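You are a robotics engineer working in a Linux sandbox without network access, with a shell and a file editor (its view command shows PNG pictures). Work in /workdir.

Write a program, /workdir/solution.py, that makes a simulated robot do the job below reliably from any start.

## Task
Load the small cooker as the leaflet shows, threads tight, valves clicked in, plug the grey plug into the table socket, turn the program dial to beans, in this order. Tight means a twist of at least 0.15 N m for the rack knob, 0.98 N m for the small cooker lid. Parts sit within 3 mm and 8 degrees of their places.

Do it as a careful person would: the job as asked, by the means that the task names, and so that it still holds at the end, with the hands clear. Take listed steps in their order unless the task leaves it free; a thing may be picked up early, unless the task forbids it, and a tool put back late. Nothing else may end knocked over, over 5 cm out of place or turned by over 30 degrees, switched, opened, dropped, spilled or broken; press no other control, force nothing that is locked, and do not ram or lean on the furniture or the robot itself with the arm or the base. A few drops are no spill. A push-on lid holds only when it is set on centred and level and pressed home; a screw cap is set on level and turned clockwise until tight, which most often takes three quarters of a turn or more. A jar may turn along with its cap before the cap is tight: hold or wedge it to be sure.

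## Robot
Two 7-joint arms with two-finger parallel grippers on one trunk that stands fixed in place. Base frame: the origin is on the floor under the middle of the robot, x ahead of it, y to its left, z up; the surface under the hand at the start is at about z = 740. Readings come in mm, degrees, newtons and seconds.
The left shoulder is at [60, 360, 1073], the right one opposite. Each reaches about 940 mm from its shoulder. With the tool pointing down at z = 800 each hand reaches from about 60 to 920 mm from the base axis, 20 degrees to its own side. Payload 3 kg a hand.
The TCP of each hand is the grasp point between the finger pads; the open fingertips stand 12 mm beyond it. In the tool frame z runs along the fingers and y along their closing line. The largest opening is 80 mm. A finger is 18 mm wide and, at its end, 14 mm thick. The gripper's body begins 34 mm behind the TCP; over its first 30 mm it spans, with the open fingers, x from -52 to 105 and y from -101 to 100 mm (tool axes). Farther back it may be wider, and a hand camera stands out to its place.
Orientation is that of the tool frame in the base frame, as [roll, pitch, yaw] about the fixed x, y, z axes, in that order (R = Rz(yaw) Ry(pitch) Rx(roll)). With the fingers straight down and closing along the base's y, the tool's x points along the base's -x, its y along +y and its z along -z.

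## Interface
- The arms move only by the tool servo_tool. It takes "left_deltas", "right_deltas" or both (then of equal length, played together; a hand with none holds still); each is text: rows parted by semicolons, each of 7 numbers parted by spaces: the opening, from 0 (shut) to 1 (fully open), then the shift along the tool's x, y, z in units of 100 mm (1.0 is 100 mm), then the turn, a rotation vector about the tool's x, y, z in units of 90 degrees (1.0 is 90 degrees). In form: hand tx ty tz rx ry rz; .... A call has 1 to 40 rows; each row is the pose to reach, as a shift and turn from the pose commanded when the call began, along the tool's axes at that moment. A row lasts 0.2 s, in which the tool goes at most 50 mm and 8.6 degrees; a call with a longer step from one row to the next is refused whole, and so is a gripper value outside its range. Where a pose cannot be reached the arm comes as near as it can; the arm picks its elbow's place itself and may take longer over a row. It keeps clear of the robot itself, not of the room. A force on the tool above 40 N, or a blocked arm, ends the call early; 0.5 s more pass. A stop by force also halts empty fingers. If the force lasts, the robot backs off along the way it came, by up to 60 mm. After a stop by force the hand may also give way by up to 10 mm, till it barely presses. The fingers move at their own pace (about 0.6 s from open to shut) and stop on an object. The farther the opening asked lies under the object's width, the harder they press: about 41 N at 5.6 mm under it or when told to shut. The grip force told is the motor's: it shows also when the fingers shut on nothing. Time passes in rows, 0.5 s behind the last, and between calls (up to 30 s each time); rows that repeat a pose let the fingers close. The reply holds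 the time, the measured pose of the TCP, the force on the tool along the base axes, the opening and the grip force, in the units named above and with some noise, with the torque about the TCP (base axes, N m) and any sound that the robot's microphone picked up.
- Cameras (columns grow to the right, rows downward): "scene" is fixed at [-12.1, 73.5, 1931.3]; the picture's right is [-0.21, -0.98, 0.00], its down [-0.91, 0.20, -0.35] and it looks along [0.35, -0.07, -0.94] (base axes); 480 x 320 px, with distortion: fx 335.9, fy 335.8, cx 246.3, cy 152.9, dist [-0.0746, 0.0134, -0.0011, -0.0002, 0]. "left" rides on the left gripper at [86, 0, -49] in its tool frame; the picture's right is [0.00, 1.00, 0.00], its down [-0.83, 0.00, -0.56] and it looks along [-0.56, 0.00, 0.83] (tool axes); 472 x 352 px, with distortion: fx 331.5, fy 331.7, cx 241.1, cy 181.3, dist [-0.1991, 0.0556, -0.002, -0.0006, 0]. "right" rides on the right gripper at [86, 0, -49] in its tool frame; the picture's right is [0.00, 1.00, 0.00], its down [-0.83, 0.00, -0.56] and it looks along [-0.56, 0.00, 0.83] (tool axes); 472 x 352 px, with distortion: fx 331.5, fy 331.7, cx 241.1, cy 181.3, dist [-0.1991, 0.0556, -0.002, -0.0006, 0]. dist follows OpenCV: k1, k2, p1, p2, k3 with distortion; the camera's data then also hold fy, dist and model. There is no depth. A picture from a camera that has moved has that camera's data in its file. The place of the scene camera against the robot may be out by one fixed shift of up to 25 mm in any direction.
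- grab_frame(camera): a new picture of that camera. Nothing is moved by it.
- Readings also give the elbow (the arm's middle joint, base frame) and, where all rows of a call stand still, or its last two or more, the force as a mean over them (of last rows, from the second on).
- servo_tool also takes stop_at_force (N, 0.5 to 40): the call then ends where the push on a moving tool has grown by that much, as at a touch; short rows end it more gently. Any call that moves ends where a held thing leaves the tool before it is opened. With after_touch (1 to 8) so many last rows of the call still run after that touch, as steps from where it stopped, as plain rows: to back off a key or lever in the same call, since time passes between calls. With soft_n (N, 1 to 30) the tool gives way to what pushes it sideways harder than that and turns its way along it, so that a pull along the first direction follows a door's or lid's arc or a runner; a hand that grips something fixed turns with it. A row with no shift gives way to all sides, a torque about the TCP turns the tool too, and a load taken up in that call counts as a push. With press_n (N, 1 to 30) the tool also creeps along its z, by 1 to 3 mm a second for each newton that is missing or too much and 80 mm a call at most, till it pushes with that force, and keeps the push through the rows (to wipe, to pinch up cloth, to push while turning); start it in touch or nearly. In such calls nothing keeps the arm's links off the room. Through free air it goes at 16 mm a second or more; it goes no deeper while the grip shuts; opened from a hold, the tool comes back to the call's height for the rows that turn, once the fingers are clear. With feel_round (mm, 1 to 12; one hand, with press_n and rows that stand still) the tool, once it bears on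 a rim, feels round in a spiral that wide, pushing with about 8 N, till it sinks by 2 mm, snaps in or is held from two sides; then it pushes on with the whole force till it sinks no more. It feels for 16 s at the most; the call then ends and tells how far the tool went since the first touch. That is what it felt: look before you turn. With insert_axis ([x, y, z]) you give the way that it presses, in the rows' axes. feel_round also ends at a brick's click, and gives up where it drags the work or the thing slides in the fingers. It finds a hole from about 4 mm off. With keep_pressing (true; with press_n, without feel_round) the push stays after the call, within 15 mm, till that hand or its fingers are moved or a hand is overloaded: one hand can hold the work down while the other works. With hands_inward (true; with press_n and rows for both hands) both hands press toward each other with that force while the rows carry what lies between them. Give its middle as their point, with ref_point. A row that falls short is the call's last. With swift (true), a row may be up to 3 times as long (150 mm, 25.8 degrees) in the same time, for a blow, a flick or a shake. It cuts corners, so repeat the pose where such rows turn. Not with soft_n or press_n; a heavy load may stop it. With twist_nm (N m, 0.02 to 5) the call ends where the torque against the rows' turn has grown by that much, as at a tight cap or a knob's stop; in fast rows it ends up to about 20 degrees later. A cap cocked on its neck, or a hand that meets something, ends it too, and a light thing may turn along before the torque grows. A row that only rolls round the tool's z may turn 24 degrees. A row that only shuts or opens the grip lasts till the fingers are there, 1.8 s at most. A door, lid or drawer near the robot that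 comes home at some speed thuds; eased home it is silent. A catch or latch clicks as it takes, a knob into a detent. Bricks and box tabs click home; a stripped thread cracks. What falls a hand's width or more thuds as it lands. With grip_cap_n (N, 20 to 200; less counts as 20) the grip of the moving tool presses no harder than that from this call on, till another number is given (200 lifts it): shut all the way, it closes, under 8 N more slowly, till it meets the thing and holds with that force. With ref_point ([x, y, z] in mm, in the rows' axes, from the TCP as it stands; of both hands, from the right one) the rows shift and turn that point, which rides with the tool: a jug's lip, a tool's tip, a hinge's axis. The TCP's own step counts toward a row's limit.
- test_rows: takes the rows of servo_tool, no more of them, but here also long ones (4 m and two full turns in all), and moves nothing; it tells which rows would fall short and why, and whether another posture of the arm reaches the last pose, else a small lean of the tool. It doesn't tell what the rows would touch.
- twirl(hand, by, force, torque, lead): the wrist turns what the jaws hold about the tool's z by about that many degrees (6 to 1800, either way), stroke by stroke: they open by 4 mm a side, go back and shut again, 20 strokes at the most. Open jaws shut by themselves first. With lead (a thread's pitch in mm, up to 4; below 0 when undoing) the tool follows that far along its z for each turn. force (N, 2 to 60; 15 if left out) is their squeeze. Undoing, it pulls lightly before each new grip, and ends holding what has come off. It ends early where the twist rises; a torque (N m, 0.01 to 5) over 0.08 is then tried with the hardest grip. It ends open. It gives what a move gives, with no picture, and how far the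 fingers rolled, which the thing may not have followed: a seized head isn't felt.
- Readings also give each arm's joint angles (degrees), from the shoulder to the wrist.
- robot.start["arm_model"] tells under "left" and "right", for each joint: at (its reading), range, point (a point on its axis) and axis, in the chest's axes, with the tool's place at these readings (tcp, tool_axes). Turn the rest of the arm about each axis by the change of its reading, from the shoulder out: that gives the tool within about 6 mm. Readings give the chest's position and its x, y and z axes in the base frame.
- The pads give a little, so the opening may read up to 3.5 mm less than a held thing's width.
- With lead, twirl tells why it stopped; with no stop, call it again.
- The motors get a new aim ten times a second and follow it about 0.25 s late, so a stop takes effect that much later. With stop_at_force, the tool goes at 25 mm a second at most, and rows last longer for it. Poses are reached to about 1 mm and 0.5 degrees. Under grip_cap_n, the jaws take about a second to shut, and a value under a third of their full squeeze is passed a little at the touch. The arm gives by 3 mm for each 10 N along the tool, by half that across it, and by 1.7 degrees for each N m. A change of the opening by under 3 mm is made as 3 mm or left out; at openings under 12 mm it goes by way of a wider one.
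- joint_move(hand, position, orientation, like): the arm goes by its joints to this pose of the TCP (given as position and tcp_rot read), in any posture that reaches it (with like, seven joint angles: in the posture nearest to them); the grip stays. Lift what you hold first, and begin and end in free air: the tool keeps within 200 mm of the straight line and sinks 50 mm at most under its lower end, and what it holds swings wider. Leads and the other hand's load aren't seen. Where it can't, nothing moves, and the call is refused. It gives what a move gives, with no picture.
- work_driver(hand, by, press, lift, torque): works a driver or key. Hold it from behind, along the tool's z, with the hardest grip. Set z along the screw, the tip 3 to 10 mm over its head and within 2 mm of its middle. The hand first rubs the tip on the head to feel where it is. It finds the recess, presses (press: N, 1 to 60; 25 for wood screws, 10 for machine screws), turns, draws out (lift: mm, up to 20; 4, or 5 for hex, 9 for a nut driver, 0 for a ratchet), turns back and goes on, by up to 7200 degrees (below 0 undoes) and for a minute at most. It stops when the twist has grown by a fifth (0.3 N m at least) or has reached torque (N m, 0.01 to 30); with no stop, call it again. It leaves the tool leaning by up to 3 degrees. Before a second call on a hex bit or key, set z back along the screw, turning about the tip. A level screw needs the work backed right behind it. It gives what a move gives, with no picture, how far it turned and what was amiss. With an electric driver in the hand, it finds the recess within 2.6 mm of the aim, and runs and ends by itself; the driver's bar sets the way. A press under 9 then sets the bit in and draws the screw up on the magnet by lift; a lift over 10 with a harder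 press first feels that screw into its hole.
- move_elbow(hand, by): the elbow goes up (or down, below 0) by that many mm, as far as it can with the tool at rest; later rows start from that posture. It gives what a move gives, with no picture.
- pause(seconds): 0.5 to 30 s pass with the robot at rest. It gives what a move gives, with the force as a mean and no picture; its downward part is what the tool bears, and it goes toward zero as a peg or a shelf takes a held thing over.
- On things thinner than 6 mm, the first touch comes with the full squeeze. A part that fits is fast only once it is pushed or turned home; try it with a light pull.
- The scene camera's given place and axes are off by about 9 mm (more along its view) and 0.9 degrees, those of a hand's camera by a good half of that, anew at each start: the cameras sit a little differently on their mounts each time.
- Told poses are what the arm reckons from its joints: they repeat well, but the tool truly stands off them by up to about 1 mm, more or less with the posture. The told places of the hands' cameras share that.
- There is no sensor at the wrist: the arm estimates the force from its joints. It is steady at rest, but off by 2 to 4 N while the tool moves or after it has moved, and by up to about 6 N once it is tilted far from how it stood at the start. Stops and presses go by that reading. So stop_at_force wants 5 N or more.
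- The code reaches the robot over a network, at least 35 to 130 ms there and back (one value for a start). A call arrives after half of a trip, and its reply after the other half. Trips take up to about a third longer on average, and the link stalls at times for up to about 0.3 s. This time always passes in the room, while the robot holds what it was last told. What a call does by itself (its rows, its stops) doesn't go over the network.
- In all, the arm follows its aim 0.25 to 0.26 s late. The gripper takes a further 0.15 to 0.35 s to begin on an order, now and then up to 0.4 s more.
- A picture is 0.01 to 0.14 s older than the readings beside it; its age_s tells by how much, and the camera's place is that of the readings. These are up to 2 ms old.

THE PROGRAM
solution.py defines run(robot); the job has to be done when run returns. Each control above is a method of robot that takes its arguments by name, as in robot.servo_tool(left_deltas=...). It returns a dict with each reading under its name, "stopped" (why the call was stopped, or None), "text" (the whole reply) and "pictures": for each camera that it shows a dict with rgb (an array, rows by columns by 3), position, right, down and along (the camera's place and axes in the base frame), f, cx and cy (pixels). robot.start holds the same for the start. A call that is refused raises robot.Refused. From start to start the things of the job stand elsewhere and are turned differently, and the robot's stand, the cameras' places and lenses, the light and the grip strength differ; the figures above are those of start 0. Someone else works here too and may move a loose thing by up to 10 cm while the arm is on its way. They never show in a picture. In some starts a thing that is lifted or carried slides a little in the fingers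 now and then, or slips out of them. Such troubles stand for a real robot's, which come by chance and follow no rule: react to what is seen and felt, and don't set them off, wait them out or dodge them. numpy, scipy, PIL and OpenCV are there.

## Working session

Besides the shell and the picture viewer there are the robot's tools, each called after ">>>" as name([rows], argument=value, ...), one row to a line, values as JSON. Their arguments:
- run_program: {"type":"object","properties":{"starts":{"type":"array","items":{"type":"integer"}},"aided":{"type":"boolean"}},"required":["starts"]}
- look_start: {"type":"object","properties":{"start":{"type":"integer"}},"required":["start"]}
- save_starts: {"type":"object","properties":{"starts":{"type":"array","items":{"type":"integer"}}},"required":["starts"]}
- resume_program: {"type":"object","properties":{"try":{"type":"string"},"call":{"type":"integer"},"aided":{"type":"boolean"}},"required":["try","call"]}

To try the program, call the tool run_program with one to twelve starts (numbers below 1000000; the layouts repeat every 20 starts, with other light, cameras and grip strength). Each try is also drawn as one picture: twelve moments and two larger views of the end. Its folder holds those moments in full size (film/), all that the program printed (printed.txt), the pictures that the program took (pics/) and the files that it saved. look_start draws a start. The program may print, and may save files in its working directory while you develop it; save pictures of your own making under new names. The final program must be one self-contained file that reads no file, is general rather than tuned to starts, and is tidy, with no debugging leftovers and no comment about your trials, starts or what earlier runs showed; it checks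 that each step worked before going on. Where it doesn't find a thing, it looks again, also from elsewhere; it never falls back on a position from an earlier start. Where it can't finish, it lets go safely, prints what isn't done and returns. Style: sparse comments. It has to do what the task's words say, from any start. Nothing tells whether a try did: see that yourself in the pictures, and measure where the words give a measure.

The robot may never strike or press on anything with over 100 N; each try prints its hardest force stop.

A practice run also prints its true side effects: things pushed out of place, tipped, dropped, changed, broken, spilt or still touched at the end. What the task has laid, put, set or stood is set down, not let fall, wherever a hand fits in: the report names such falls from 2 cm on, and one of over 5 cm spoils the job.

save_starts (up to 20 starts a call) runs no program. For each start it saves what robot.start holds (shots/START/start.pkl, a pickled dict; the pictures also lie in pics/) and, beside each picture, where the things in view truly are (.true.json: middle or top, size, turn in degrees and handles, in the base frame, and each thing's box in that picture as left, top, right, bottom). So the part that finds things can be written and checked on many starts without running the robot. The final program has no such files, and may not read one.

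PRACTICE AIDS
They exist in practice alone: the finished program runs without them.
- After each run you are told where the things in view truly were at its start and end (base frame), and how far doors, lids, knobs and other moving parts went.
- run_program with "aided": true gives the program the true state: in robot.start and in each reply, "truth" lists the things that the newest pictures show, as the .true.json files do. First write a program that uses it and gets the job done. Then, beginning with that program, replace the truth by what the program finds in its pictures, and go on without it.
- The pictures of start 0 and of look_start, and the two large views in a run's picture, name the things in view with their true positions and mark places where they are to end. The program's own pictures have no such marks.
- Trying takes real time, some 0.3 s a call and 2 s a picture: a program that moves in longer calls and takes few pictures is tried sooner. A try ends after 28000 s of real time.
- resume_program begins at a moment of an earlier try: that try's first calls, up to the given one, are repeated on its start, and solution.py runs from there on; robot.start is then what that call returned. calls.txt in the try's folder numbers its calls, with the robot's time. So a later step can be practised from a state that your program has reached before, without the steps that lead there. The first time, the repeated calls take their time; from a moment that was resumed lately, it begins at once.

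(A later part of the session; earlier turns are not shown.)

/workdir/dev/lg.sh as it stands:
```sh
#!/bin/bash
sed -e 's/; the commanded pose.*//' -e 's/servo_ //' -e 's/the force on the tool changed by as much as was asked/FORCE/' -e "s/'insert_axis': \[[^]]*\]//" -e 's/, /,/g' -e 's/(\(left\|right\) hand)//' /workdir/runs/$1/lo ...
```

```bash
cd /workdir && dev/lg.sh 025_start85 200 | awk '/STEP float/{p=1} /STEP drip/{p=0} p' | grep -a -v "LOCATE\|look" | head -40; echo; dev/lg.sh 025_start87 200 | awk '/STEP spoon/{p=1} /STEP plug/{p=0} p' | head -75
```

```text
STEP float valve real 974 cpu 80
PLAN float valve left 12.2 [ 377.9 -129.5  755.8] [698.   25.5 998.5] 35
#230 t619 r  p[399.5,-599.5,1150.5] r[179.9,0.2,144.9] F[-0.1,-1.2,1.6] M[0.21,0.23,-0.19] gap 39.0 q[5,-32,-34,133,-18,75,16] 
#232 t621 l  p[399.3,599.7,1189.9] r[179.9,0.3,-145.0] F[0.5,-0.2,-1.5] M[0.0,0.01,0.15] gap 32.0 q[-60,-28,20,128,10,79,-9] 
#233 t626 joint_ l  p[380.1,-166.1,1190.0] r[179.9,-35.0,65.6] F[0.2,0.9,0.1] M[-0.25,-0.04,0.01] gap 32.0 q[66,29,4,61,-28,114,-51] 
#235 t629 l  p[360.4,-165.2,813.0] r[-180.0,-35.0,65.6] F[0.8,0.3,-0.6] M[-0.18,0.06,0.18] gap 32.0 q[64,44,4,92,-29,72,-31] 
   REFIT float valve True rate 0.69 share 1.00 moved [-0.6  0.6  0. ] at [ 386.4 -108.8  746.5] err [-1.2  1.1 -0.5] yaw -112.3/-112 tilt 90.0/91
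#237 t630 l  p[371.4,-146.0,781.9] r[180.0,-35.0,67.5] F[0.0,-0.6,0.1] M[-0.17,-0.02,0.12] gap 32.0 q[62,46,3,94,-29,69,-29] 
#238 t634 l {'stop_at_force': 9} p[378.0,-130.5,755.5] r[180.0,-35.0,68.0] F[-0.4,-0.7,0.8] M[-0.13,-0.04,-0.01] gap 32.0 q[62,48,3,96,-30,66,-28] 
#239 t635 l {'grip_cap_n': 200} p[378.0,-130.5,755.5] r[180.0,-35.0,68.0] F[-0.4,-0.7,0.7] M[-0.12,-0.05,0.0] gap 12.1 q[62,48,3,96,-30,66,-28] 
#240 t637 l  p[377.8,-129.4,816.1] r[180.0,-35.0,68.0] F[1.0,-0.4,-1.1] M[-0.11,0.04,-0.01] gap 12.1 q[62,40,2,98,-28,70,-31] 
#242 t642 l  p[699.0,24.1,1036.5] r[-180.0,55.0,73.8] F[1.2,-1.9,-1.3] M[0.21,0.3,-0.18] gap 12.1 q[14,35,3,83,56,74,-113] 
#243 t643 l  p[697.4,24.5,1011.6] r[-180.0,55.0,73.8] F[0.6,-0.7,-0.7] M[0.31,0.18,0.0] gap 12.1 q[13,36,3,84,57,73,-115] 
#244 t646 l {'stop_at_force': 6} p[698.2,24.5,999.6] r[-180.0,55.0,73.8] F[1.3,-1.3,-0.7] M[0.15,0.25,-0.02] gap 12.1 q[13,37,4,84,57,72,-116] stopped in row 8 : FORCE
#245 t647 l  p[698.2,24.3,1000.3] r[179.8,55.1,73.7] F[3.8,-3.1,-1.4] M[0.17,0.2,-0.1] gap 12.1 q[13,37,4,84,57,72,-116] 
#246 t648 l {'stop_at_force': 5} p[698.4,24.2,1000.8] r[-179.7,55.0,73.9] F[0.9,-1.1,-0.9] M[0.22,0.28,-0.14] gap 12.1 q[13,37,4,84,57,72,-115] stopped in row 4 : FORCE
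#247 t649 l  p[698.4,24.2,1000.8] r[-179.7,55.0,74.4] F[1.2,-1.4,-0.2] M[0.26,0.28,-0.09] gap 12.1 q[13,37,4,84,57,72,-115] 
#248 t651 l  p[698.3,24.2,1000.8] r[-179.7,55.0,74.4] F[1.2,-1.4,-0.4] M[0.25,0.28,-0.09] gap 25.4 q[13,37,4,84,57,72,-115] 
#249 t652 l  p[698.3,24.7,1070.6] r[-179.6,55.0,74.5] F[-0.2,-1.1,-1.5] M[0.11,0.29,0.09] gap 25.4 q[12,32,4,82,55,76,-109] 
   REFIT float valve False rate 0.12 share 0.58 moved [0. 0. 0.] at [695.5  16.5 972.5] err [-0.5  0.5 -5.5] yaw -91.0/73 tilt 0.0/1
#252 t656 l  p[701.2,27.9,1116.1] r[179.7,-9.3,59.9] F[0.0,0.7,-0.2] M[-0.1,0.02,0.21] gap 80.0 q[37,33,-10,66,-4,81,-91] 
#255 t660 l  p[684.7,23.0,1115.4] r[-179.9,-8.9,150.2] F[-0.2,-0.5,-1.4] M[-0.13,-0.01,0.14] gap 80.0 q[40,43,-22,50,14,99,-7] 
   REFIT float valve False rate 0.08 share 0.67 moved [0. 0. 0.] at [695.5  16.5 972.5] err [-0.5  0.5 -5.5] yaw -91.0/73 tilt 0.0/1
SEARCH float valve [695.5  16.5 984.3]
#258 t663 l  p[572.1,87.5,1040.3] r[-179.9,0.8,149.6] F[1.0,-0.7,-0.4] M[-0.01,0.06,0.09] gap 80.0 q[51,7,-24,115,4,58,-5] 
#261 t667 l  p[695.3,27.9,1074.6] r[179.8,-23.7,90.6] F[-0.5,0.0,-1.4] M[-0.05,0.0,0.02] gap 80.0 q[42,46,-17,50,-8,97,-61] 
#264 t670 l  p[479.8,97.9,1185.8] r[179.8,-29.4,139.9] F[2.0,0.1,-1.2] M[-0.04,0.16,0.15] gap 80.0 q[55,9,-24,89,-1,112,-10] 
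#265 t671 l  p[479.5,96.5,1186.0] r[179.9,-28.9,139.8] F[1.9,0.6,-1.1] M[-0.14,0.25,0.13] gap 80.0 q[55,9,-24,89,-1,112,-10] 
#268 t674 l  p[481.2,144.1,1194.7] r[-179.9,-4.0,-169.9] F[0.4,-0.8,-0.9] M[0.0,0.03,0.16] gap 80.0 q[54,-16,-24,115,-4,82,41] 
#271 t677 l  p[483.1,445.8,1199.5] r[-179.9,-1.0,170.2] F[0.9,-1.0,-0.9] M[0.09,0.1,0.16] gap 80.0 q[45,-34,-43,122,-22,86,-1] 
#274 t680 l  p[483.9,459.6,1181.5] r[180.0,-33.8,179.7] F[2.1,-0.4,-1.7] M[0.08,0.32,0.15] gap 80.0 q[45,0,-55,100,-6,113,-11] 
#277 t683 l  p[399.2,599.4,1150.8] r[179.9,-0.3,-144.6] F[1.0,-0.5,-0.9] M[0.02,0.09,0.12] gap 80.0 q[24,-41,-47,131,-29,81,26] 
#278 t684 l  p[400.8,600.6,1149.7] r[179.9,0.2,-145.2] F[0.2,-1.2,0.3] M[0.12,-0.01,0.14] gap 80.0 q[24,-41,-47,132,-29,80,25] 
#280 t688 r  p[479.3,-97.0,1185.6] r[180.0,-29.1,-140.0] F[1.0,-1.3,-0.5] M[0.12,0.45,-0.27] gap 80.0 q[36,8,-3,89,-3,112,-7] 
#283 t691 r  p[481.0,-144.3,1194.7] r[180.0,-4.0,170.1] F[0.2,-0.9,1.9] M[0.15,0.25,-0.2] gap 80.0 q[34,-14,-7,115,1,82,37] 
#286 t694 r  p[483.2,-446.0,1199.5] r[179.8,-1.1,-170.0] F[0.1,-0.7,2.3] M[0.07,0.24,-0.03] gap 80.0 q[24,-26,-29,123,-13,82,-10] 
#289 t696 r  p[484.5,-458.9,1181.1] r[-179.9,-33.8,-180.0] F[1.8,-1.5,0.0] M[0.07,0.58,-0.17] gap 80.0 q[22,0,-32,100,-6,113,-11] 
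#292 t700 r  p[472.5,-23.4,1054.1] r[-180.0,-24.2,-180.0] F[1.0,-1.4,0.8] M[0.13,0.38,-0.16] gap 80.0 q[45,10,-12,106,15,85,29] 
#295 t704 r  p[413.0,-137.9,1023.5] r[-179.7,1.1,-120.0] F[0.2,0.0,1.1] M[0.0,0.3,-0.23] gap 80.0 q[46,-20,-13,148,-6,51,-24] 
#298 t708 r  p[399.4,-600.4,1150.0] r[180.0,-0.2,144.8] F[-0.8,-0.2,1.2] M[-0.05,0.27,-0.23] gap 80.0 q[4,-31,-33,132,-17,75,15] 

STEP spoon real 1555 cpu 136
PLAN spoon right 9.7 [ 429.8 -552.7  756. ] [521.8 101.4 929.6] 28
#576 t1185 r  p[520.2,-170.6,1190.3] r[179.6,30.5,-61.8] F[0.2,-2.0,0.9] M[0.3,-0.01,0.0] gap 35.9 q[30,-8,-18,111,27,86,-110] 
#577 t1189 joint_ r  p[380.0,-564.1,1190.2] r[179.7,27.9,-168.9] F[1.4,-1.0,0.7] M[0.16,0.36,0.1] gap 35.9 q[-63,-46,15,145,38,69,-72] 
#579 t1192 r  p[375.3,-565.2,861.8] r[-179.6,27.9,-168.2] F[0.8,-1.1,-1.5] M[0.17,0.03,0.07] gap 35.9 q[-50,-3,20,160,89,19,-126] 
#580 t1193 r  p[374.4,-564.1,861.9] r[179.9,28.1,-168.5] F[0.9,-0.9,-1.2] M[0.21,0.06,0.08] gap 35.9 q[-50,-3,20,161,88,19,-126] 
   look 581_spoon r
   REFIT spoon True rate 0.80 share 1.00 moved [-0.4  1.2  0. ] at [ 532.3 -530.8  746.7] err [ 1.1  0.1 -0.3] yaw -168.4/-169 tilt 90.0/90
#582 t1194 r  p[415.4,-554.4,783.7] r[179.9,28.1,-168.5] F[-0.6,-1.0,0.9] M[0.08,-0.1,0.04] gap 35.9 q[-45,18,18,146,115,14,-154] 
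#583 t1197 r {'stop_at_force': 9} p[429.6,-552.2,756.8] r[179.9,28.1,-168.5] F[-0.3,-0.5,0.3] M[0.04,-0.11,0.12] gap 35.9 q[-43,25,17,142,122,13,-161] 
#584 t1199 r {'grip_cap_n': 200} p[429.5,-552.2,756.8] r[179.9,28.1,-168.5] F[-0.4,-0.6,0.3] M[0.04,-0.12,0.12] gap 17.2 q[-43,25,17,142,122,13,-161] 
#585 t1201 r  p[429.3,-552.0,816.9] r[179.9,28.0,-168.5] F[-0.2,0.4,-1.0] M[0.1,0.01,-0.15] gap 17.2 q[-47,13,22,149,105,12,-140] 
#587 t1208 r  p[520.9,102.3,1006.2] r[-179.8,-62.1,-61.6] F[-2.1,-0.1,0.2] M[0.02,-0.17,0.31] gap 17.2 q[-81,-61,118,77,-8,87,-72] 
#588 t1209 r  p[522.1,102.1,1007.0] r[179.4,-61.8,-60.9] F[-2.4,-0.7,-0.5] M[-0.05,-0.2,0.3] gap 17.2 q[-82,-61,118,77,-7,87,-73] 
#589 t1210 r  p[520.6,102.1,982.4] r[-179.8,-62.0,-61.7] F[-1.9,1.6,1.1] M[0.0,-0.14,0.23] gap 17.2 q[-81,-63,118,78,-6,85,-71] 
#590 t1211 r  p[521.7,102.7,982.8] r[-179.7,-62.1,-61.7] F[-2.2,1.0,0.7] M[0.03,-0.17,0.32] gap 17.2 q[-82,-63,118,78,-6,86,-71] 
#591 t1212 r {'stop_at_force': 6} p[521.6,103.3,981.6] r[-179.7,-62.1,-61.7] F[-1.9,1.0,1.6] M[0.0,-0.14,0.31] gap 17.2 q[-82,-63,118,78,-6,86,-71] stopped in row 3 : FORCE
#592 t1213 r  p[521.8,103.2,982.4] r[-179.7,-62.0,-61.7] F[-2.1,1.0,0.7] M[0.03,-0.18,0.3] gap 17.2 q[-82,-63,118,78,-6,86,-71] 
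#593 t1214 r  p[520.5,103.1,982.5] r[179.4,-61.7,-61.0] F[-1.3,1.1,0.4] M[-0.05,-0.1,0.3] gap 17.2 q[-82,-63,119,78,-6,86,-72] 
#594 t1216 r {'stop_at_force': 6} p[520.1,103.5,981.5] r[179.5,-61.7,-61.0] F[-1.6,1.1,1.0] M[-0.02,-0.13,0.27] gap 17.2 q[-82,-63,119,78,-6,86,-72] stopped in row 3 : FORCE
#595 t1216 r  p[520.4,103.4,982.5] r[179.4,-61.7,-61.0] F[-1.7,0.7,0.3] M[-0.03,-0.15,0.26] gap 17.2 q[-82,-63,118,78,-6,86,-72] 
#596 t1218 r  p[521.9,100.9,982.3] r[-179.9,-61.8,-61.6] F[-3.0,2.0,0.1] M[0.09,-0.05,0.24] gap 17.2 q[-82,-63,118,78,-6,85,-71] 
#597 t1219 r {'stop_at_force': 6} p[522.2,100.6,981.4] r[-179.8,-61.8,-61.8] F[-1.7,1.3,0.6] M[0.06,-0.16,0.16] gap 17.2 q[-81,-63,118,78,-6,85,-71] stopped in row 3 : FORCE
#598 t1220 r  p[522.3,100.6,982.5] r[-179.7,-62.0,-61.7] F[-1.8,0.5,0.1] M[-0.01,-0.12,0.19] gap 17.2 q[-81,-63,118,78,-6,85,-71] 
#599 t1221 r  p[518.8,105.1,982.5] r[-179.7,-62.0,-62.2] F[-0.8,-0.5,-0.2] M[0.05,-0.16,0.26] gap 17.2 q[-82,-63,118,77,-6,86,-71] 
#600 t1223 r {'stop_at_force': 6} p[519.6,105.7,965.1] r[-179.7,-61.8,-62.1] F[-2.6,1.7,1.1] M[0.17,-0.06,0.42] gap 17.2 q[-82,-64,119,77,-5,86,-70] 
#601 t1227 r {'stop_at_force': 8} p[518.3,107.6,922.8] r[-179.6,-61.5,-62.1] F[-4.1,4.7,3.4] M[0.33,0.12,0.39] gap 17.2 q[-83,-68,121,77,-3,83,-68] 
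#602 t1229 r  p[518.8,105.6,981.9] r[-179.6,-62.0,-62.2] F[-0.7,0.7,-0.7] M[-0.01,-0.1,0.04] gap 17.2 q[-81,-64,118,77,-5,86,-72] 
#603 t1230 r  p[523.6,98.8,982.5] r[179.5,-61.7,-61.0] F[-2.0,1.4,0.6] M[-0.12,-0.08,0.17] gap 17.2 q[-81,-63,117,79,-6,85,-72] 
#604 t1231 r {'stop_at_force': 6} p[523.8,98.7,981.7] r[179.6,-61.7,-61.0] F[-1.8,1.0,2.0] M[-0.02,-0.17,0.3] gap 17.2 q[-81,-63,118,79,-5,85,-72] stopped in row 2 : FORCE
#605 t1232 r  p[523.7,98.9,982.5] r[179.5,-61.7,-61.0] F[-2.0,0.8,0.6] M[0.02,-0.19,0.22] gap 17.2 q[-81,-63,117,79,-5,85,-72] 
#606 t1233 r  p[518.3,107.2,982.4] r[-179.6,-62.0,-61.7] F[-1.1,0.1,2.0] M[0.15,-0.06,0.15] gap 17.2 q[-81,-64,118,77,-5,86,-72] 
#607 t1235 r {'stop_at_force': 6} p[518.2,107.4,964.8] r[-179.7,-62.0,-61.7] F[-1.5,0.8,2.6] M[0.17,-0.05,0.32] gap 17.2 q[-82,-65,118,77,-4,85,-71] 
#608 t1239 r {'stop_at_force': 8} p[518.5,108.2,922.0] r[-179.7,-61.9,-61.7] F[-2.2,1.3,2.4] M[0.19,-0.02,0.25] gap 17.2 q[-83,-68,120,77,-3,83,-69] 
#609 t1241 r  p[518.2,107.5,981.7] r[-179.7,-62.0,-61.7] F[-1.8,0.0,0.7] M[0.07,-0.06,0.09] gap 17.2 q[-81,-64,117,77,-4,86,-72] 
#610 t1242 r  p[524.7,96.4,983.3] r[-179.9,-61.9,-61.6] F[-1.7,0.2,1.7] M[0.04,0.0,0.23] gap 17.2 q[-81,-64,116,79,-5,84,-72] 
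#611 t1243 r {'stop_at_force': 6} p[524.7,96.8,981.4] r[-179.8,-61.9,-61.6] F[-1.6,0.3,2.9] M[0.08,-0.08,0.33] gap 17.2 q[-81,-64,116,79,-5,84,-72] stopped in row 2 : FORCE
#612 t1244 r  p[524.5,96.7,982.1] r[-179.9,-61.9,-61.6] F[-1.8,0.1,2.0] M[0.08,-0.15,0.27] gap 17.2 q[-81,-64,116,79,-5,84,-72] 
FAILURE the spoon does not go in
#613 t1245 r  p[524.6,96.7,982.1] r[-179.9,-61.9,-61.6] F[-1.7,-0.1,2.0] M[0.09,-0.14,0.28] gap 17.2 q[-81,-64,116,79,-5,84,-72] 
#615 t1252 r  p[427.8,-552.4,816.9] r[179.7,27.8,-168.7] F[0.4,-0.5,-0.2] M[0.15,0.12,0.08] gap 17.2 q[-47,13,23,149,104,12,-139] 
#616 t1253 r  p[429.9,-551.8,817.9] r[179.9,28.2,-168.6] F[0.0,-0.3,-0.8] M[-0.04,-0.02,0.06] gap 17.2 q[-47,13,23,149,105,12,-140] 
#617 t1257 r {'stop_at_force': 20} p[429.4,-552.7,771.3] r[179.9,28.2,-168.5] F[1.1,-0.5,0.7] M[0.05,0.14,0.29] gap 17.2 q[-45,22,19,143,118,12,-157] 
#618 t1258 r {'stop_at_force': 7} p[429.3,-552.2,756.9] r[179.9,28.2,-168.6] F[0.2,-0.9,0.8] M[0.16,-0.02,0.2] gap 17.2 q[-44,25,17,142,122,13,-161] stopped in row 6 : FORCE
#619 t1260 r  p[429.3,-552.3,758.5] r[179.9,28.2,-168.6] F[0.2,-1.3,-0.2] M[0.2,0.02,0.12] gap 17.2 q[-44,24,17,142,122,13,-161] 
#620 t1261 r  p[429.2,-552.3,758.6] r[179.9,28.2,-168.6] F[0.2,-1.2,0.2] M[0.2,-0.01,0.11] gap 30.8 q[-44,24,17,142,122,13,-161] 
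#621 t1263 r  p[373.9,-564.2,863.9] r[179.9,28.2,-168.6] F[-0.2,0.1,-0.6] M[0.06,-0.04,0.01] gap 30.8 q[-50,-4,20,161,88,20,-126] 
   look 622_spoon r
   REFIT spoon False rate 0.03 share 1.00 moved [0. 0. 0.] at [ 532.4 -531.2  746.7] err [-65.9 -11.2  -0.3] yaw -168.5/-169 tilt 90.0/90
   LOCATE spoon 0.77 at [ 600.4 -520.   746.7] err [ 2.   0.5 -0.3] yaw -168.8/-169 tilt 90.0/90
#624 t1267 r  p[626.7,-151.0,1132.1] r[-180.0,-4.0,-86.8] F[0.5,-0.4,1.3] M[0.05,0.02,0.05] gap 80.0 q[-36,18,65,98,-20,77,-60] 
   look 625_spoon r
#627 t1272 r  p[401.0,-600.9,1150.1] r[-179.8,-0.2,145.2] F[0.5,-1.2,1.2] M[0.21,0.02,0.02] gap 80.0 q[-77,-32,34,132,18,76,-16] 
#628 t1273 r  p[400.6,-599.8,1150.0] r[179.6,0.1,145.2] F[1.8,-1.3,0.7] M[0.2,0.19,0.1] gap 80.0 q[-76,-32,34,133,18,76,-16] 
#630 t1277 l  p[503.6,73.9,1130.1] r[-179.9,-4.2,143.4] F[1.6,-0.3,-0.3] M[-0.17,0.1,0.12] gap 80.0 q[-41,-10,70,112,9,75,-11] 
   look 631_spoon l
   REFIT cooker True rate 0.55 share 0.53 moved [ 0.2 -0.2  0. ] at [590.7 -24.8 740. ] err [ 0.7 -0.8  0. ] yaw 0.3/0 tilt 0.0/0
PLAN spoon right 7.9 [ 497.4 -540.4  756. ] [522.4 101.4 929.6] 28
#633 t1282 l  p[398.1,600.4,1149.1] r[-179.8,0.2,-144.8] F[1.8,1.8,-0.3] M[-0.3,0.17,0.02] gap 80.0 q[-63,-29,23,133,12,73,-10] 
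#634 t1282 l  p[400.2,599.8,1149.5] r[-179.8,0.2,-144.9] F[2.8,2.1,-0.2] M[-0.37,0.2,-0.02] gap 80.0 q[-63,-28,23,133,12,74,-10] 
#636 t1286 r  p[442.0,-552.0,861.4] r[-179.7,27.8,-169.0] F[-0.2,-0.5,1.2] M[0.12,0.06,0.12] gap 35.9 q[-42,4,20,152,90,13,-120] 
   look 637_spoon r
   REFIT spoon True rate 0.84 share 1.00 moved [-1.2 -0.7  0. ] at [ 599.2 -520.6  746.7] err [ 0.8  0.1 -0.3] yaw -169.0/-169 tilt 90.0/90
#638 t1288 r  p[481.1,-543.9,784.1] r[179.9,27.9,-168.7] F[1.4,-0.8,-0.5] M[0.06,0.14,0.04] gap 35.9 q[-41,24,20,138,113,8,-146] 
#639 t1291 r {'stop_at_force': 9} p[496.5,-540.5,756.5] r[179.9,28.0,-169.2] F[0.2,-0.8,0.1] M[0.16,0.01,0.13] gap 35.9 q[-36,30,16,132,120,9,-153] 
#640 t1293 r {'grip_cap_n': 200} p[496.4,-540.6,756.6] r[179.9,28.0,-169.2] F[0.2,-0.8,0.1] M[0.15,0.0,0.13] gap 17.2 q[-36,30,16,132,120,9,-153] 
#641 t1295 r  p[496.4,-540.6,816.1] r[179.9,28.0,-169.2] F[0.8,-1.1,-1.5] M[0.12,-0.04,0.0] gap 17.2 q[-43,20,25,139,102,6,-132] 
#643 t1302 r  p[521.4,101.5,1006.9] r[-179.3,-62.1,-62.2] F[-1.9,0.3,1.7] M[0.06,-0.2,0.25] gap 17.2 q[31,53,49,72,-79,120,-43] 
#644 t1303 r  p[521.3,102.3,982.4] r[179.4,-62.1,-61.0] F[-0.6,-1.0,2.1] M[0.24,0.03,0.2] gap 17.2 q[30,55,49,72,-80,120,-42] 
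#645 t1304 r  p[522.1,102.4,982.4] r[180.0,-61.7,-62.1] F[-1.6,-0.9,1.6] M[0.19,0.03,0.26] gap 17.2 q[30,56,49,72,-80,120,-42] 
#646 t1306 r {'stop_at_force': 6} p[522.3,102.2,964.8] r[180.0,-61.7,-62.1] F[-1.8,0.4,2.1] M[0.21,0.01,0.37] gap 17.2 q[30,57,49,72,-80,119,-41] 
#647 t1310 r {'stop_at_force': 8} p[522.4,102.4,928.9] r[180.0,-61.7,-62.1] F[-0.1,1.5,2.2] M[0.1,0.0,0.17] gap 17.2 q[31,59,47,72,-80,117,-39] stopped in row 14 : FORCE
#648 t1311 r  p[522.4,102.4,928.9] r[-179.9,-61.7,-62.1] F[-0.2,1.2,1.8] M[0.09,0.0,0.17] gap 31.2 q[31,59,47,72,-80,117,-39] 
#649 t1313 r  p[521.8,102.2,1049.1] r[180.0,-61.6,-62.1] F[-1.5,0.9,0.9] M[-0.07,-0.12,0.07] gap 31.2 q[31,51,49,70,-79,123,-47] 
#651 t1318 r  p[497.3,65.8,1101.1] r[-179.6,-9.0,-136.7] F[-0.2,-0.3,0.8] M[0.04,0.09,0.04] gap 79.6 q[-12,37,74,90,-33,89,22] 
```

```bash
cd /workdir && dev/lg.sh 025_start97 260 | awk '/STEP drip/{p=1} /STEP spoon/{p=0} p' | head -70
```

```text
STEP drip cup real 1106 cpu 86
PLAN drip cup right 11.2 [301.9 -81.2 781.5] [602.7 -91.9 895.5] 40
#320 t742 r  p[324.6,-119.7,834.7] r[179.8,-40.2,120.4] F[4.4,-1.5,-1.3] M[0.2,0.41,0.31] gap 58.3 q[86,9,-55,156,74,50,25] 
   look 321_drip r
   REFIT drip cup True rate 0.75 share 1.00 moved [0.7 0.7 0. ] at [302.5 -80.5 740. ] err [0.5 1.5 0. ] yaw 30.2/30 tilt 0.0/0
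#322 t744 r  p[312.4,-98.6,805.9] r[179.8,-40.1,120.5] F[4.1,-0.4,0.0] M[0.18,0.44,0.54] gap 58.3 q[87,18,-51,154,85,53,20] 
#323 t747 r {'stop_at_force': 9} p[303.4,-80.4,781.6] r[-179.7,-39.9,120.1] F[4.9,-2.1,-0.8] M[0.33,0.52,0.52] gap 58.3 q[86,24,-46,152,92,55,18] 
#324 t749 r {'grip_cap_n': 25} p[303.5,-80.4,781.7] r[-179.7,-39.9,120.1] F[4.9,-2.1,-0.9] M[0.33,0.52,0.53] gap 39.7 q[86,24,-46,152,92,55,18] 
#325 t751 r  p[302.8,-80.9,841.6] r[-179.7,-39.9,120.1] F[3.9,-0.7,-3.8] M[0.37,0.62,0.42] gap 39.7 q[90,6,-51,156,77,45,30] 
#327 t756 r  p[603.1,-92.9,948.1] r[-179.9,-39.8,117.6] F[4.1,-0.9,-1.2] M[0.18,0.4,0.59] gap 39.7 q[58,33,-49,106,64,81,45] 
#328 t756 r  p[603.0,-92.6,923.9] r[-179.9,-39.8,117.6] F[4.5,-2.0,-0.3] M[0.36,0.36,0.53] gap 39.7 q[57,35,-48,106,65,80,43] 
#329 t758 r {'stop_at_force': 6} p[602.8,-92.0,916.5] r[-179.9,-39.8,117.6] F[3.8,1.2,0.9] M[0.03,0.39,0.72] gap 39.7 q[56,36,-47,106,66,79,42] stopped in row 4 : FORCE
#330 t775 r {'press_n': 10,'feel_round': 4} p[601.1,-89.5,914.1] r[179.7,-39.7,118.6] F[5.8,-2.2,6.3] M[0.04,0.37,0.51] gap 39.7 q[54,35,-44,106,64,78,42] the right tool went since the first touch: [-1.9,2.1,-2.4]
#331 t776 r {'stop_at_force': 6} p[600.9,-89.2,913.8] r[179.4,-39.9,118.7] F[6.3,0.3,-1.1] M[0.12,0.3,0.54] gap 39.7 q[54,35,-44,106,64,78,42] stopped in row 2 : FORCE
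#332 t793 r {'press_n': 10,'feel_round': 4} p[599.1,-86.5,912.2] r[-177.9,-39.6,116.9] F[4.9,-0.7,7.9] M[0.19,0.34,0.64] gap 39.7 q[52,34,-41,105,62,78,45] the right tool went since the first touch: [-1.7,2.9,-1.1]
#333 t794 r {'stop_at_force': 6} p[599.0,-86.6,912.1] r[-178.1,-39.6,116.9] F[6.7,0.8,0.7] M[-0.01,0.53,0.69] gap 39.7 q[52,34,-41,106,62,77,44] stopped in row 2 : FORCE
#334 t811 r {'press_n': 10,'feel_round': 4} p[600.7,-85.9,911.8] r[-177.0,-39.4,116.6] F[-6.2,-14.1,9.1] M[0.05,0.59,0.43] gap 39.7 q[50,34,-38,104,60,77,46] the right tool went since the first touch: [1.7,0.4,-0.6]
#335 t812 r  p[603.2,-84.7,919.7] r[-177.3,-39.5,117.0] F[5.4,-4.1,-2.0] M[-0.01,0.37,0.93] gap 39.7 q[50,34,-38,104,60,78,46] 
FAILURE the drip cup does not go in
#336 t813 r  p[603.2,-84.7,919.7] r[-177.3,-39.5,117.0] F[5.5,-4.1,-2.0] M[0.0,0.38,0.92] gap 39.7 q[50,34,-38,104,60,78,46] 
#338 t818 r  p[302.0,-75.8,842.7] r[-179.8,-40.0,119.9] F[3.7,0.0,-0.4] M[0.04,0.28,0.49] gap 39.7 q[78,5,-39,156,77,44,30] 
#339 t819 r  p[304.0,-80.8,841.3] r[-179.8,-40.0,120.3] F[4.8,0.0,-0.3] M[0.09,0.45,0.49] gap 39.7 q[78,5,-39,156,76,44,30] 
#340 t822 r {'stop_at_force': 20} p[303.3,-79.9,796.4] r[-179.8,-40.0,120.3] F[5.0,-0.9,0.0] M[0.13,0.48,0.62] gap 39.7 q[78,17,-38,153,87,50,20] 
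#341 t824 r {'stop_at_force': 7} p[303.4,-80.7,781.7] r[-179.7,-39.7,119.9] F[5.2,-1.3,0.4] M[0.24,0.46,0.52] gap 39.7 q[77,20,-37,152,90,51,18] stopped in row 7 : FORCE
#342 t825 r  p[303.1,-80.8,783.2] r[-179.7,-39.7,119.9] F[5.2,-0.2,-0.7] M[0.1,0.48,0.6] gap 39.7 q[77,20,-37,152,90,50,19] 
#343 t827 r  p[303.1,-80.8,783.2] r[-179.7,-39.7,119.9] F[5.2,-0.2,-0.6] M[0.1,0.49,0.6] gap 53.7 q[77,20,-37,152,90,50,19] 
#344 t828 r  p[326.3,-119.7,836.3] r[-179.7,-39.7,119.9] F[4.2,0.1,-3.6] M[0.17,0.49,0.48] gap 53.7 q[75,6,-44,156,72,47,27] 
   look 345_drip r
   REFIT drip cup True rate 0.68 share 1.00 moved [ 5.  -7.5  0. ] at [308.2 -87.7 740. ] err [ 1.2  0.3 -0. ] yaw 26.2/26 tilt 0.2/0
#347 t834 r  p[575.3,-99.3,1131.7] r[179.8,-4.1,-87.1] F[1.4,0.8,1.5] M[-0.16,0.24,0.09] gap 79.7 q[63,5,-36,104,-1,74,-66] 
   look 348_drip r
#350 t839 r  p[398.9,-599.7,1149.5] r[-180.0,-0.2,144.8] F[2.8,2.0,1.9] M[-0.23,0.25,0.09] gap 79.7 q[20,-39,-44,132,-26,79,24] 
#352 t842 l  p[455.5,126.0,1130.1] r[-179.9,-4.2,143.0] F[-0.1,-1.3,-0.2] M[0.17,-0.07,-0.09] gap 79.9 q[14,-16,16,125,4,74,-10] 
   look 353_drip l
   REFIT cooker True rate 0.52 share 0.53 moved [ 0.1 -1.1  0. ] at [540.5  25.5 740. ] err [0.5 0.5 0. ] yaw -0.3/-1 tilt 0.0/0
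SEARCH drip cup [302.9 -80.6 762.9]
#355 t846 l  p[399.5,601.4,1149.6] r[-179.8,0.3,-145.0] F[1.2,-1.4,0.8] M[0.26,0.02,0.02] gap 79.9 q[-18,-27,-14,133,-7,73,6] 
#356 t847 l  p[400.4,599.5,1149.5] r[-179.9,-0.2,-145.0] F[1.3,-1.8,-0.7] M[0.15,0.11,-0.07] gap 79.9 q[-18,-26,-14,133,-6,73,6] 
#358 t851 r  p[293.6,-74.9,1073.2] r[179.9,-23.9,150.2] F[3.3,-0.7,0.6] M[0.04,0.21,0.34] gap 79.7 q[45,-27,-5,146,22,71,62] 
   look 359_drip r
#361 t856 r  p[374.3,-204.7,1041.0] r[-180.0,1.1,-60.1] F[1.9,2.2,1.0] M[-0.16,0.27,0.22] gap 79.7 q[62,-40,-34,155,-23,62,-74] 
   look 362_drip r
   LOCATE drip cup 0.79 at [307.7 -87.3 740. ] err [0.7 0.7 0. ] yaw 26.1/26 tilt 0.0/0
#364 t860 r  p[309.9,-91.0,899.0] r[180.0,-14.1,-60.0] F[1.3,1.3,1.9] M[-0.25,0.25,0.1] gap 79.7 q[70,-10,-21,158,-27,40,-48] 
   look 365_drip r
#367 t865 r  p[304.4,-87.2,901.8] r[179.9,-14.1,-180.0] F[1.0,-0.8,1.8] M[-0.02,0.1,0.17] gap 79.7 q[61,-8,-17,155,11,44,36] 
   look 368_drip r
#370 t872 r  p[333.0,-43.4,890.5] r[179.8,6.1,59.9] F[2.3,0.7,1.4] M[-0.07,0.29,0.16] gap 79.7 q[92,0,-43,149,-3,38,-188] 
   look 371_drip r
   LOCATE drip cup 0.83 at [307.5 -87.6 740. ] err [0.5 0.4 0. ] yaw 26.0/26 tilt 0.0/0
#373 t876 r  p[379.7,-43.0,1190.5] r[179.8,6.0,59.9] F[-0.3,-0.2,-0.2] M[-0.03,0.02,0.18] gap 79.7 q[90,-21,-38,117,-14,86,-183] 
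#374 t883 joint_ r  p[380.2,-88.5,1190.1] r[179.8,-8.9,90.1] F[1.0,0.3,0.9] M[-0.09,0.23,0.27] gap 79.7 q[-22,-44,43,129,37,85,99] 
#376 t886 r  p[306.4,-88.2,863.2] r[-179.8,-9.2,90.1] F[3.5,1.3,1.1] M[0.0,0.43,0.3] gap 79.7 q[-28,-29,86,160,71,36,85] 
   look 377_drip r
   UNEVEN 0.47
STUDY drip cup True mid [307.5 -87.6 761.5] lean 0 axis 0 true [307.0,-88.0,761.0] 26.0 0
PLAN drip cup right 11.6 [307.5 -87.6 781.5] [602.6 -93.1 895.5] 40
#379 t894 r  p[287.7,-47.9,834.6] r[179.6,-40.2,-64.1] F[1.1,0.6,2.0] M[0.05,0.16,0.16] gap 59.7 q[4,31,61,137,-56,77,-8] 
   look 380_drip r
   REFIT drip cup True rate 0.75 share 1.00 moved [-0.7 -1.   0. ] at [306.8 -88.6 740. ] err [-0.2 -0.6  0. ] yaw 26.3/26 tilt 0.0/0
#381 t896 r  p[297.2,-69.9,805.9] r[-179.7,-39.8,-63.6] F[-1.4,1.4,3.3] M[0.02,0.06,0.4] gap 59.7 q[4,33,57,140,-62,73,-6] 
#382 t898 r {'stop_at_force': 9} p[307.0,-87.7,782.1] r[-179.6,-40.2,-64.1] F[-0.1,2.1,1.3] M[-0.22,-0.05,0.19] gap 59.7 q[4,36,53,140,-67,72,-4] 
#383 t901 r {'grip_cap_n': 25} p[307.0,-87.7,782.1] r[-179.6,-40.2,-64.1] F[-0.1,2.0,1.3] M[-0.19,-0.07,0.18] gap 39.7 q[4,36,53,140,-67,72,-4] 
#384 t903 r  p[307.0,-88.3,841.4] r[179.9,-40.1,-63.7] F[0.5,1.0,0.0] M[-0.08,0.13,0.24] gap 39.7 q[-4,24,63,143,-57,71,-12] 
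#386 t912 r  p[603.4,-93.7,949.8] r[180.0,-40.2,117.9] F[4.6,-1.4,-0.9] M[0.27,0.47,0.35] gap 39.7 q[-109,-49,109,104,79,97,40] 
#387 t913 r  p[603.1,-94.3,924.4] r[179.9,-40.1,117.4] F[3.8,-0.1,0.0] M[0.05,0.47,0.51] gap 39.7 q[-110,-51,111,105,80,95,39] 
#388 t914 r {'stop_at_force': 6} p[603.1,-94.2,917.3] r[180.0,-40.1,117.4] F[4.6,-1.0,-1.0] M[0.31,0.58,0.48] gap 39.7 q[-110,-52,112,105,81,95,38] stopped in row 4 : FORCE
#389 t920 r {'press_n': 10,'feel_round': 4} p[601.4,-92.8,897.0] r[-179.8,-41.2,117.4] F[4.9,0.1,-0.3] M[0.17,0.5,0.52] gap 39.7 q[-112,-53,114,105,82,94,37] the right tool went since the first touch: [-1.6,1.2,-20.0] | stopped in row 5 : it sank and bears aga
#390 t921 r  p[601.4,-92.9,897.0] r[-179.8,-41.2,117.4] F[4.9,-0.1,-1.2] M[0.17,0.51,0.52] gap 53.7 q[-112,-53,114,105,82,94,37] 
#391 t923 r  p[623.2,-134.1,949.6] r[-179.8,-41.2,117.4] F[5.1,-1.1,-1.5] M[0.28,0.55,0.73] gap 53.7 q[-116,-50,110,101,78,100,38] 
```

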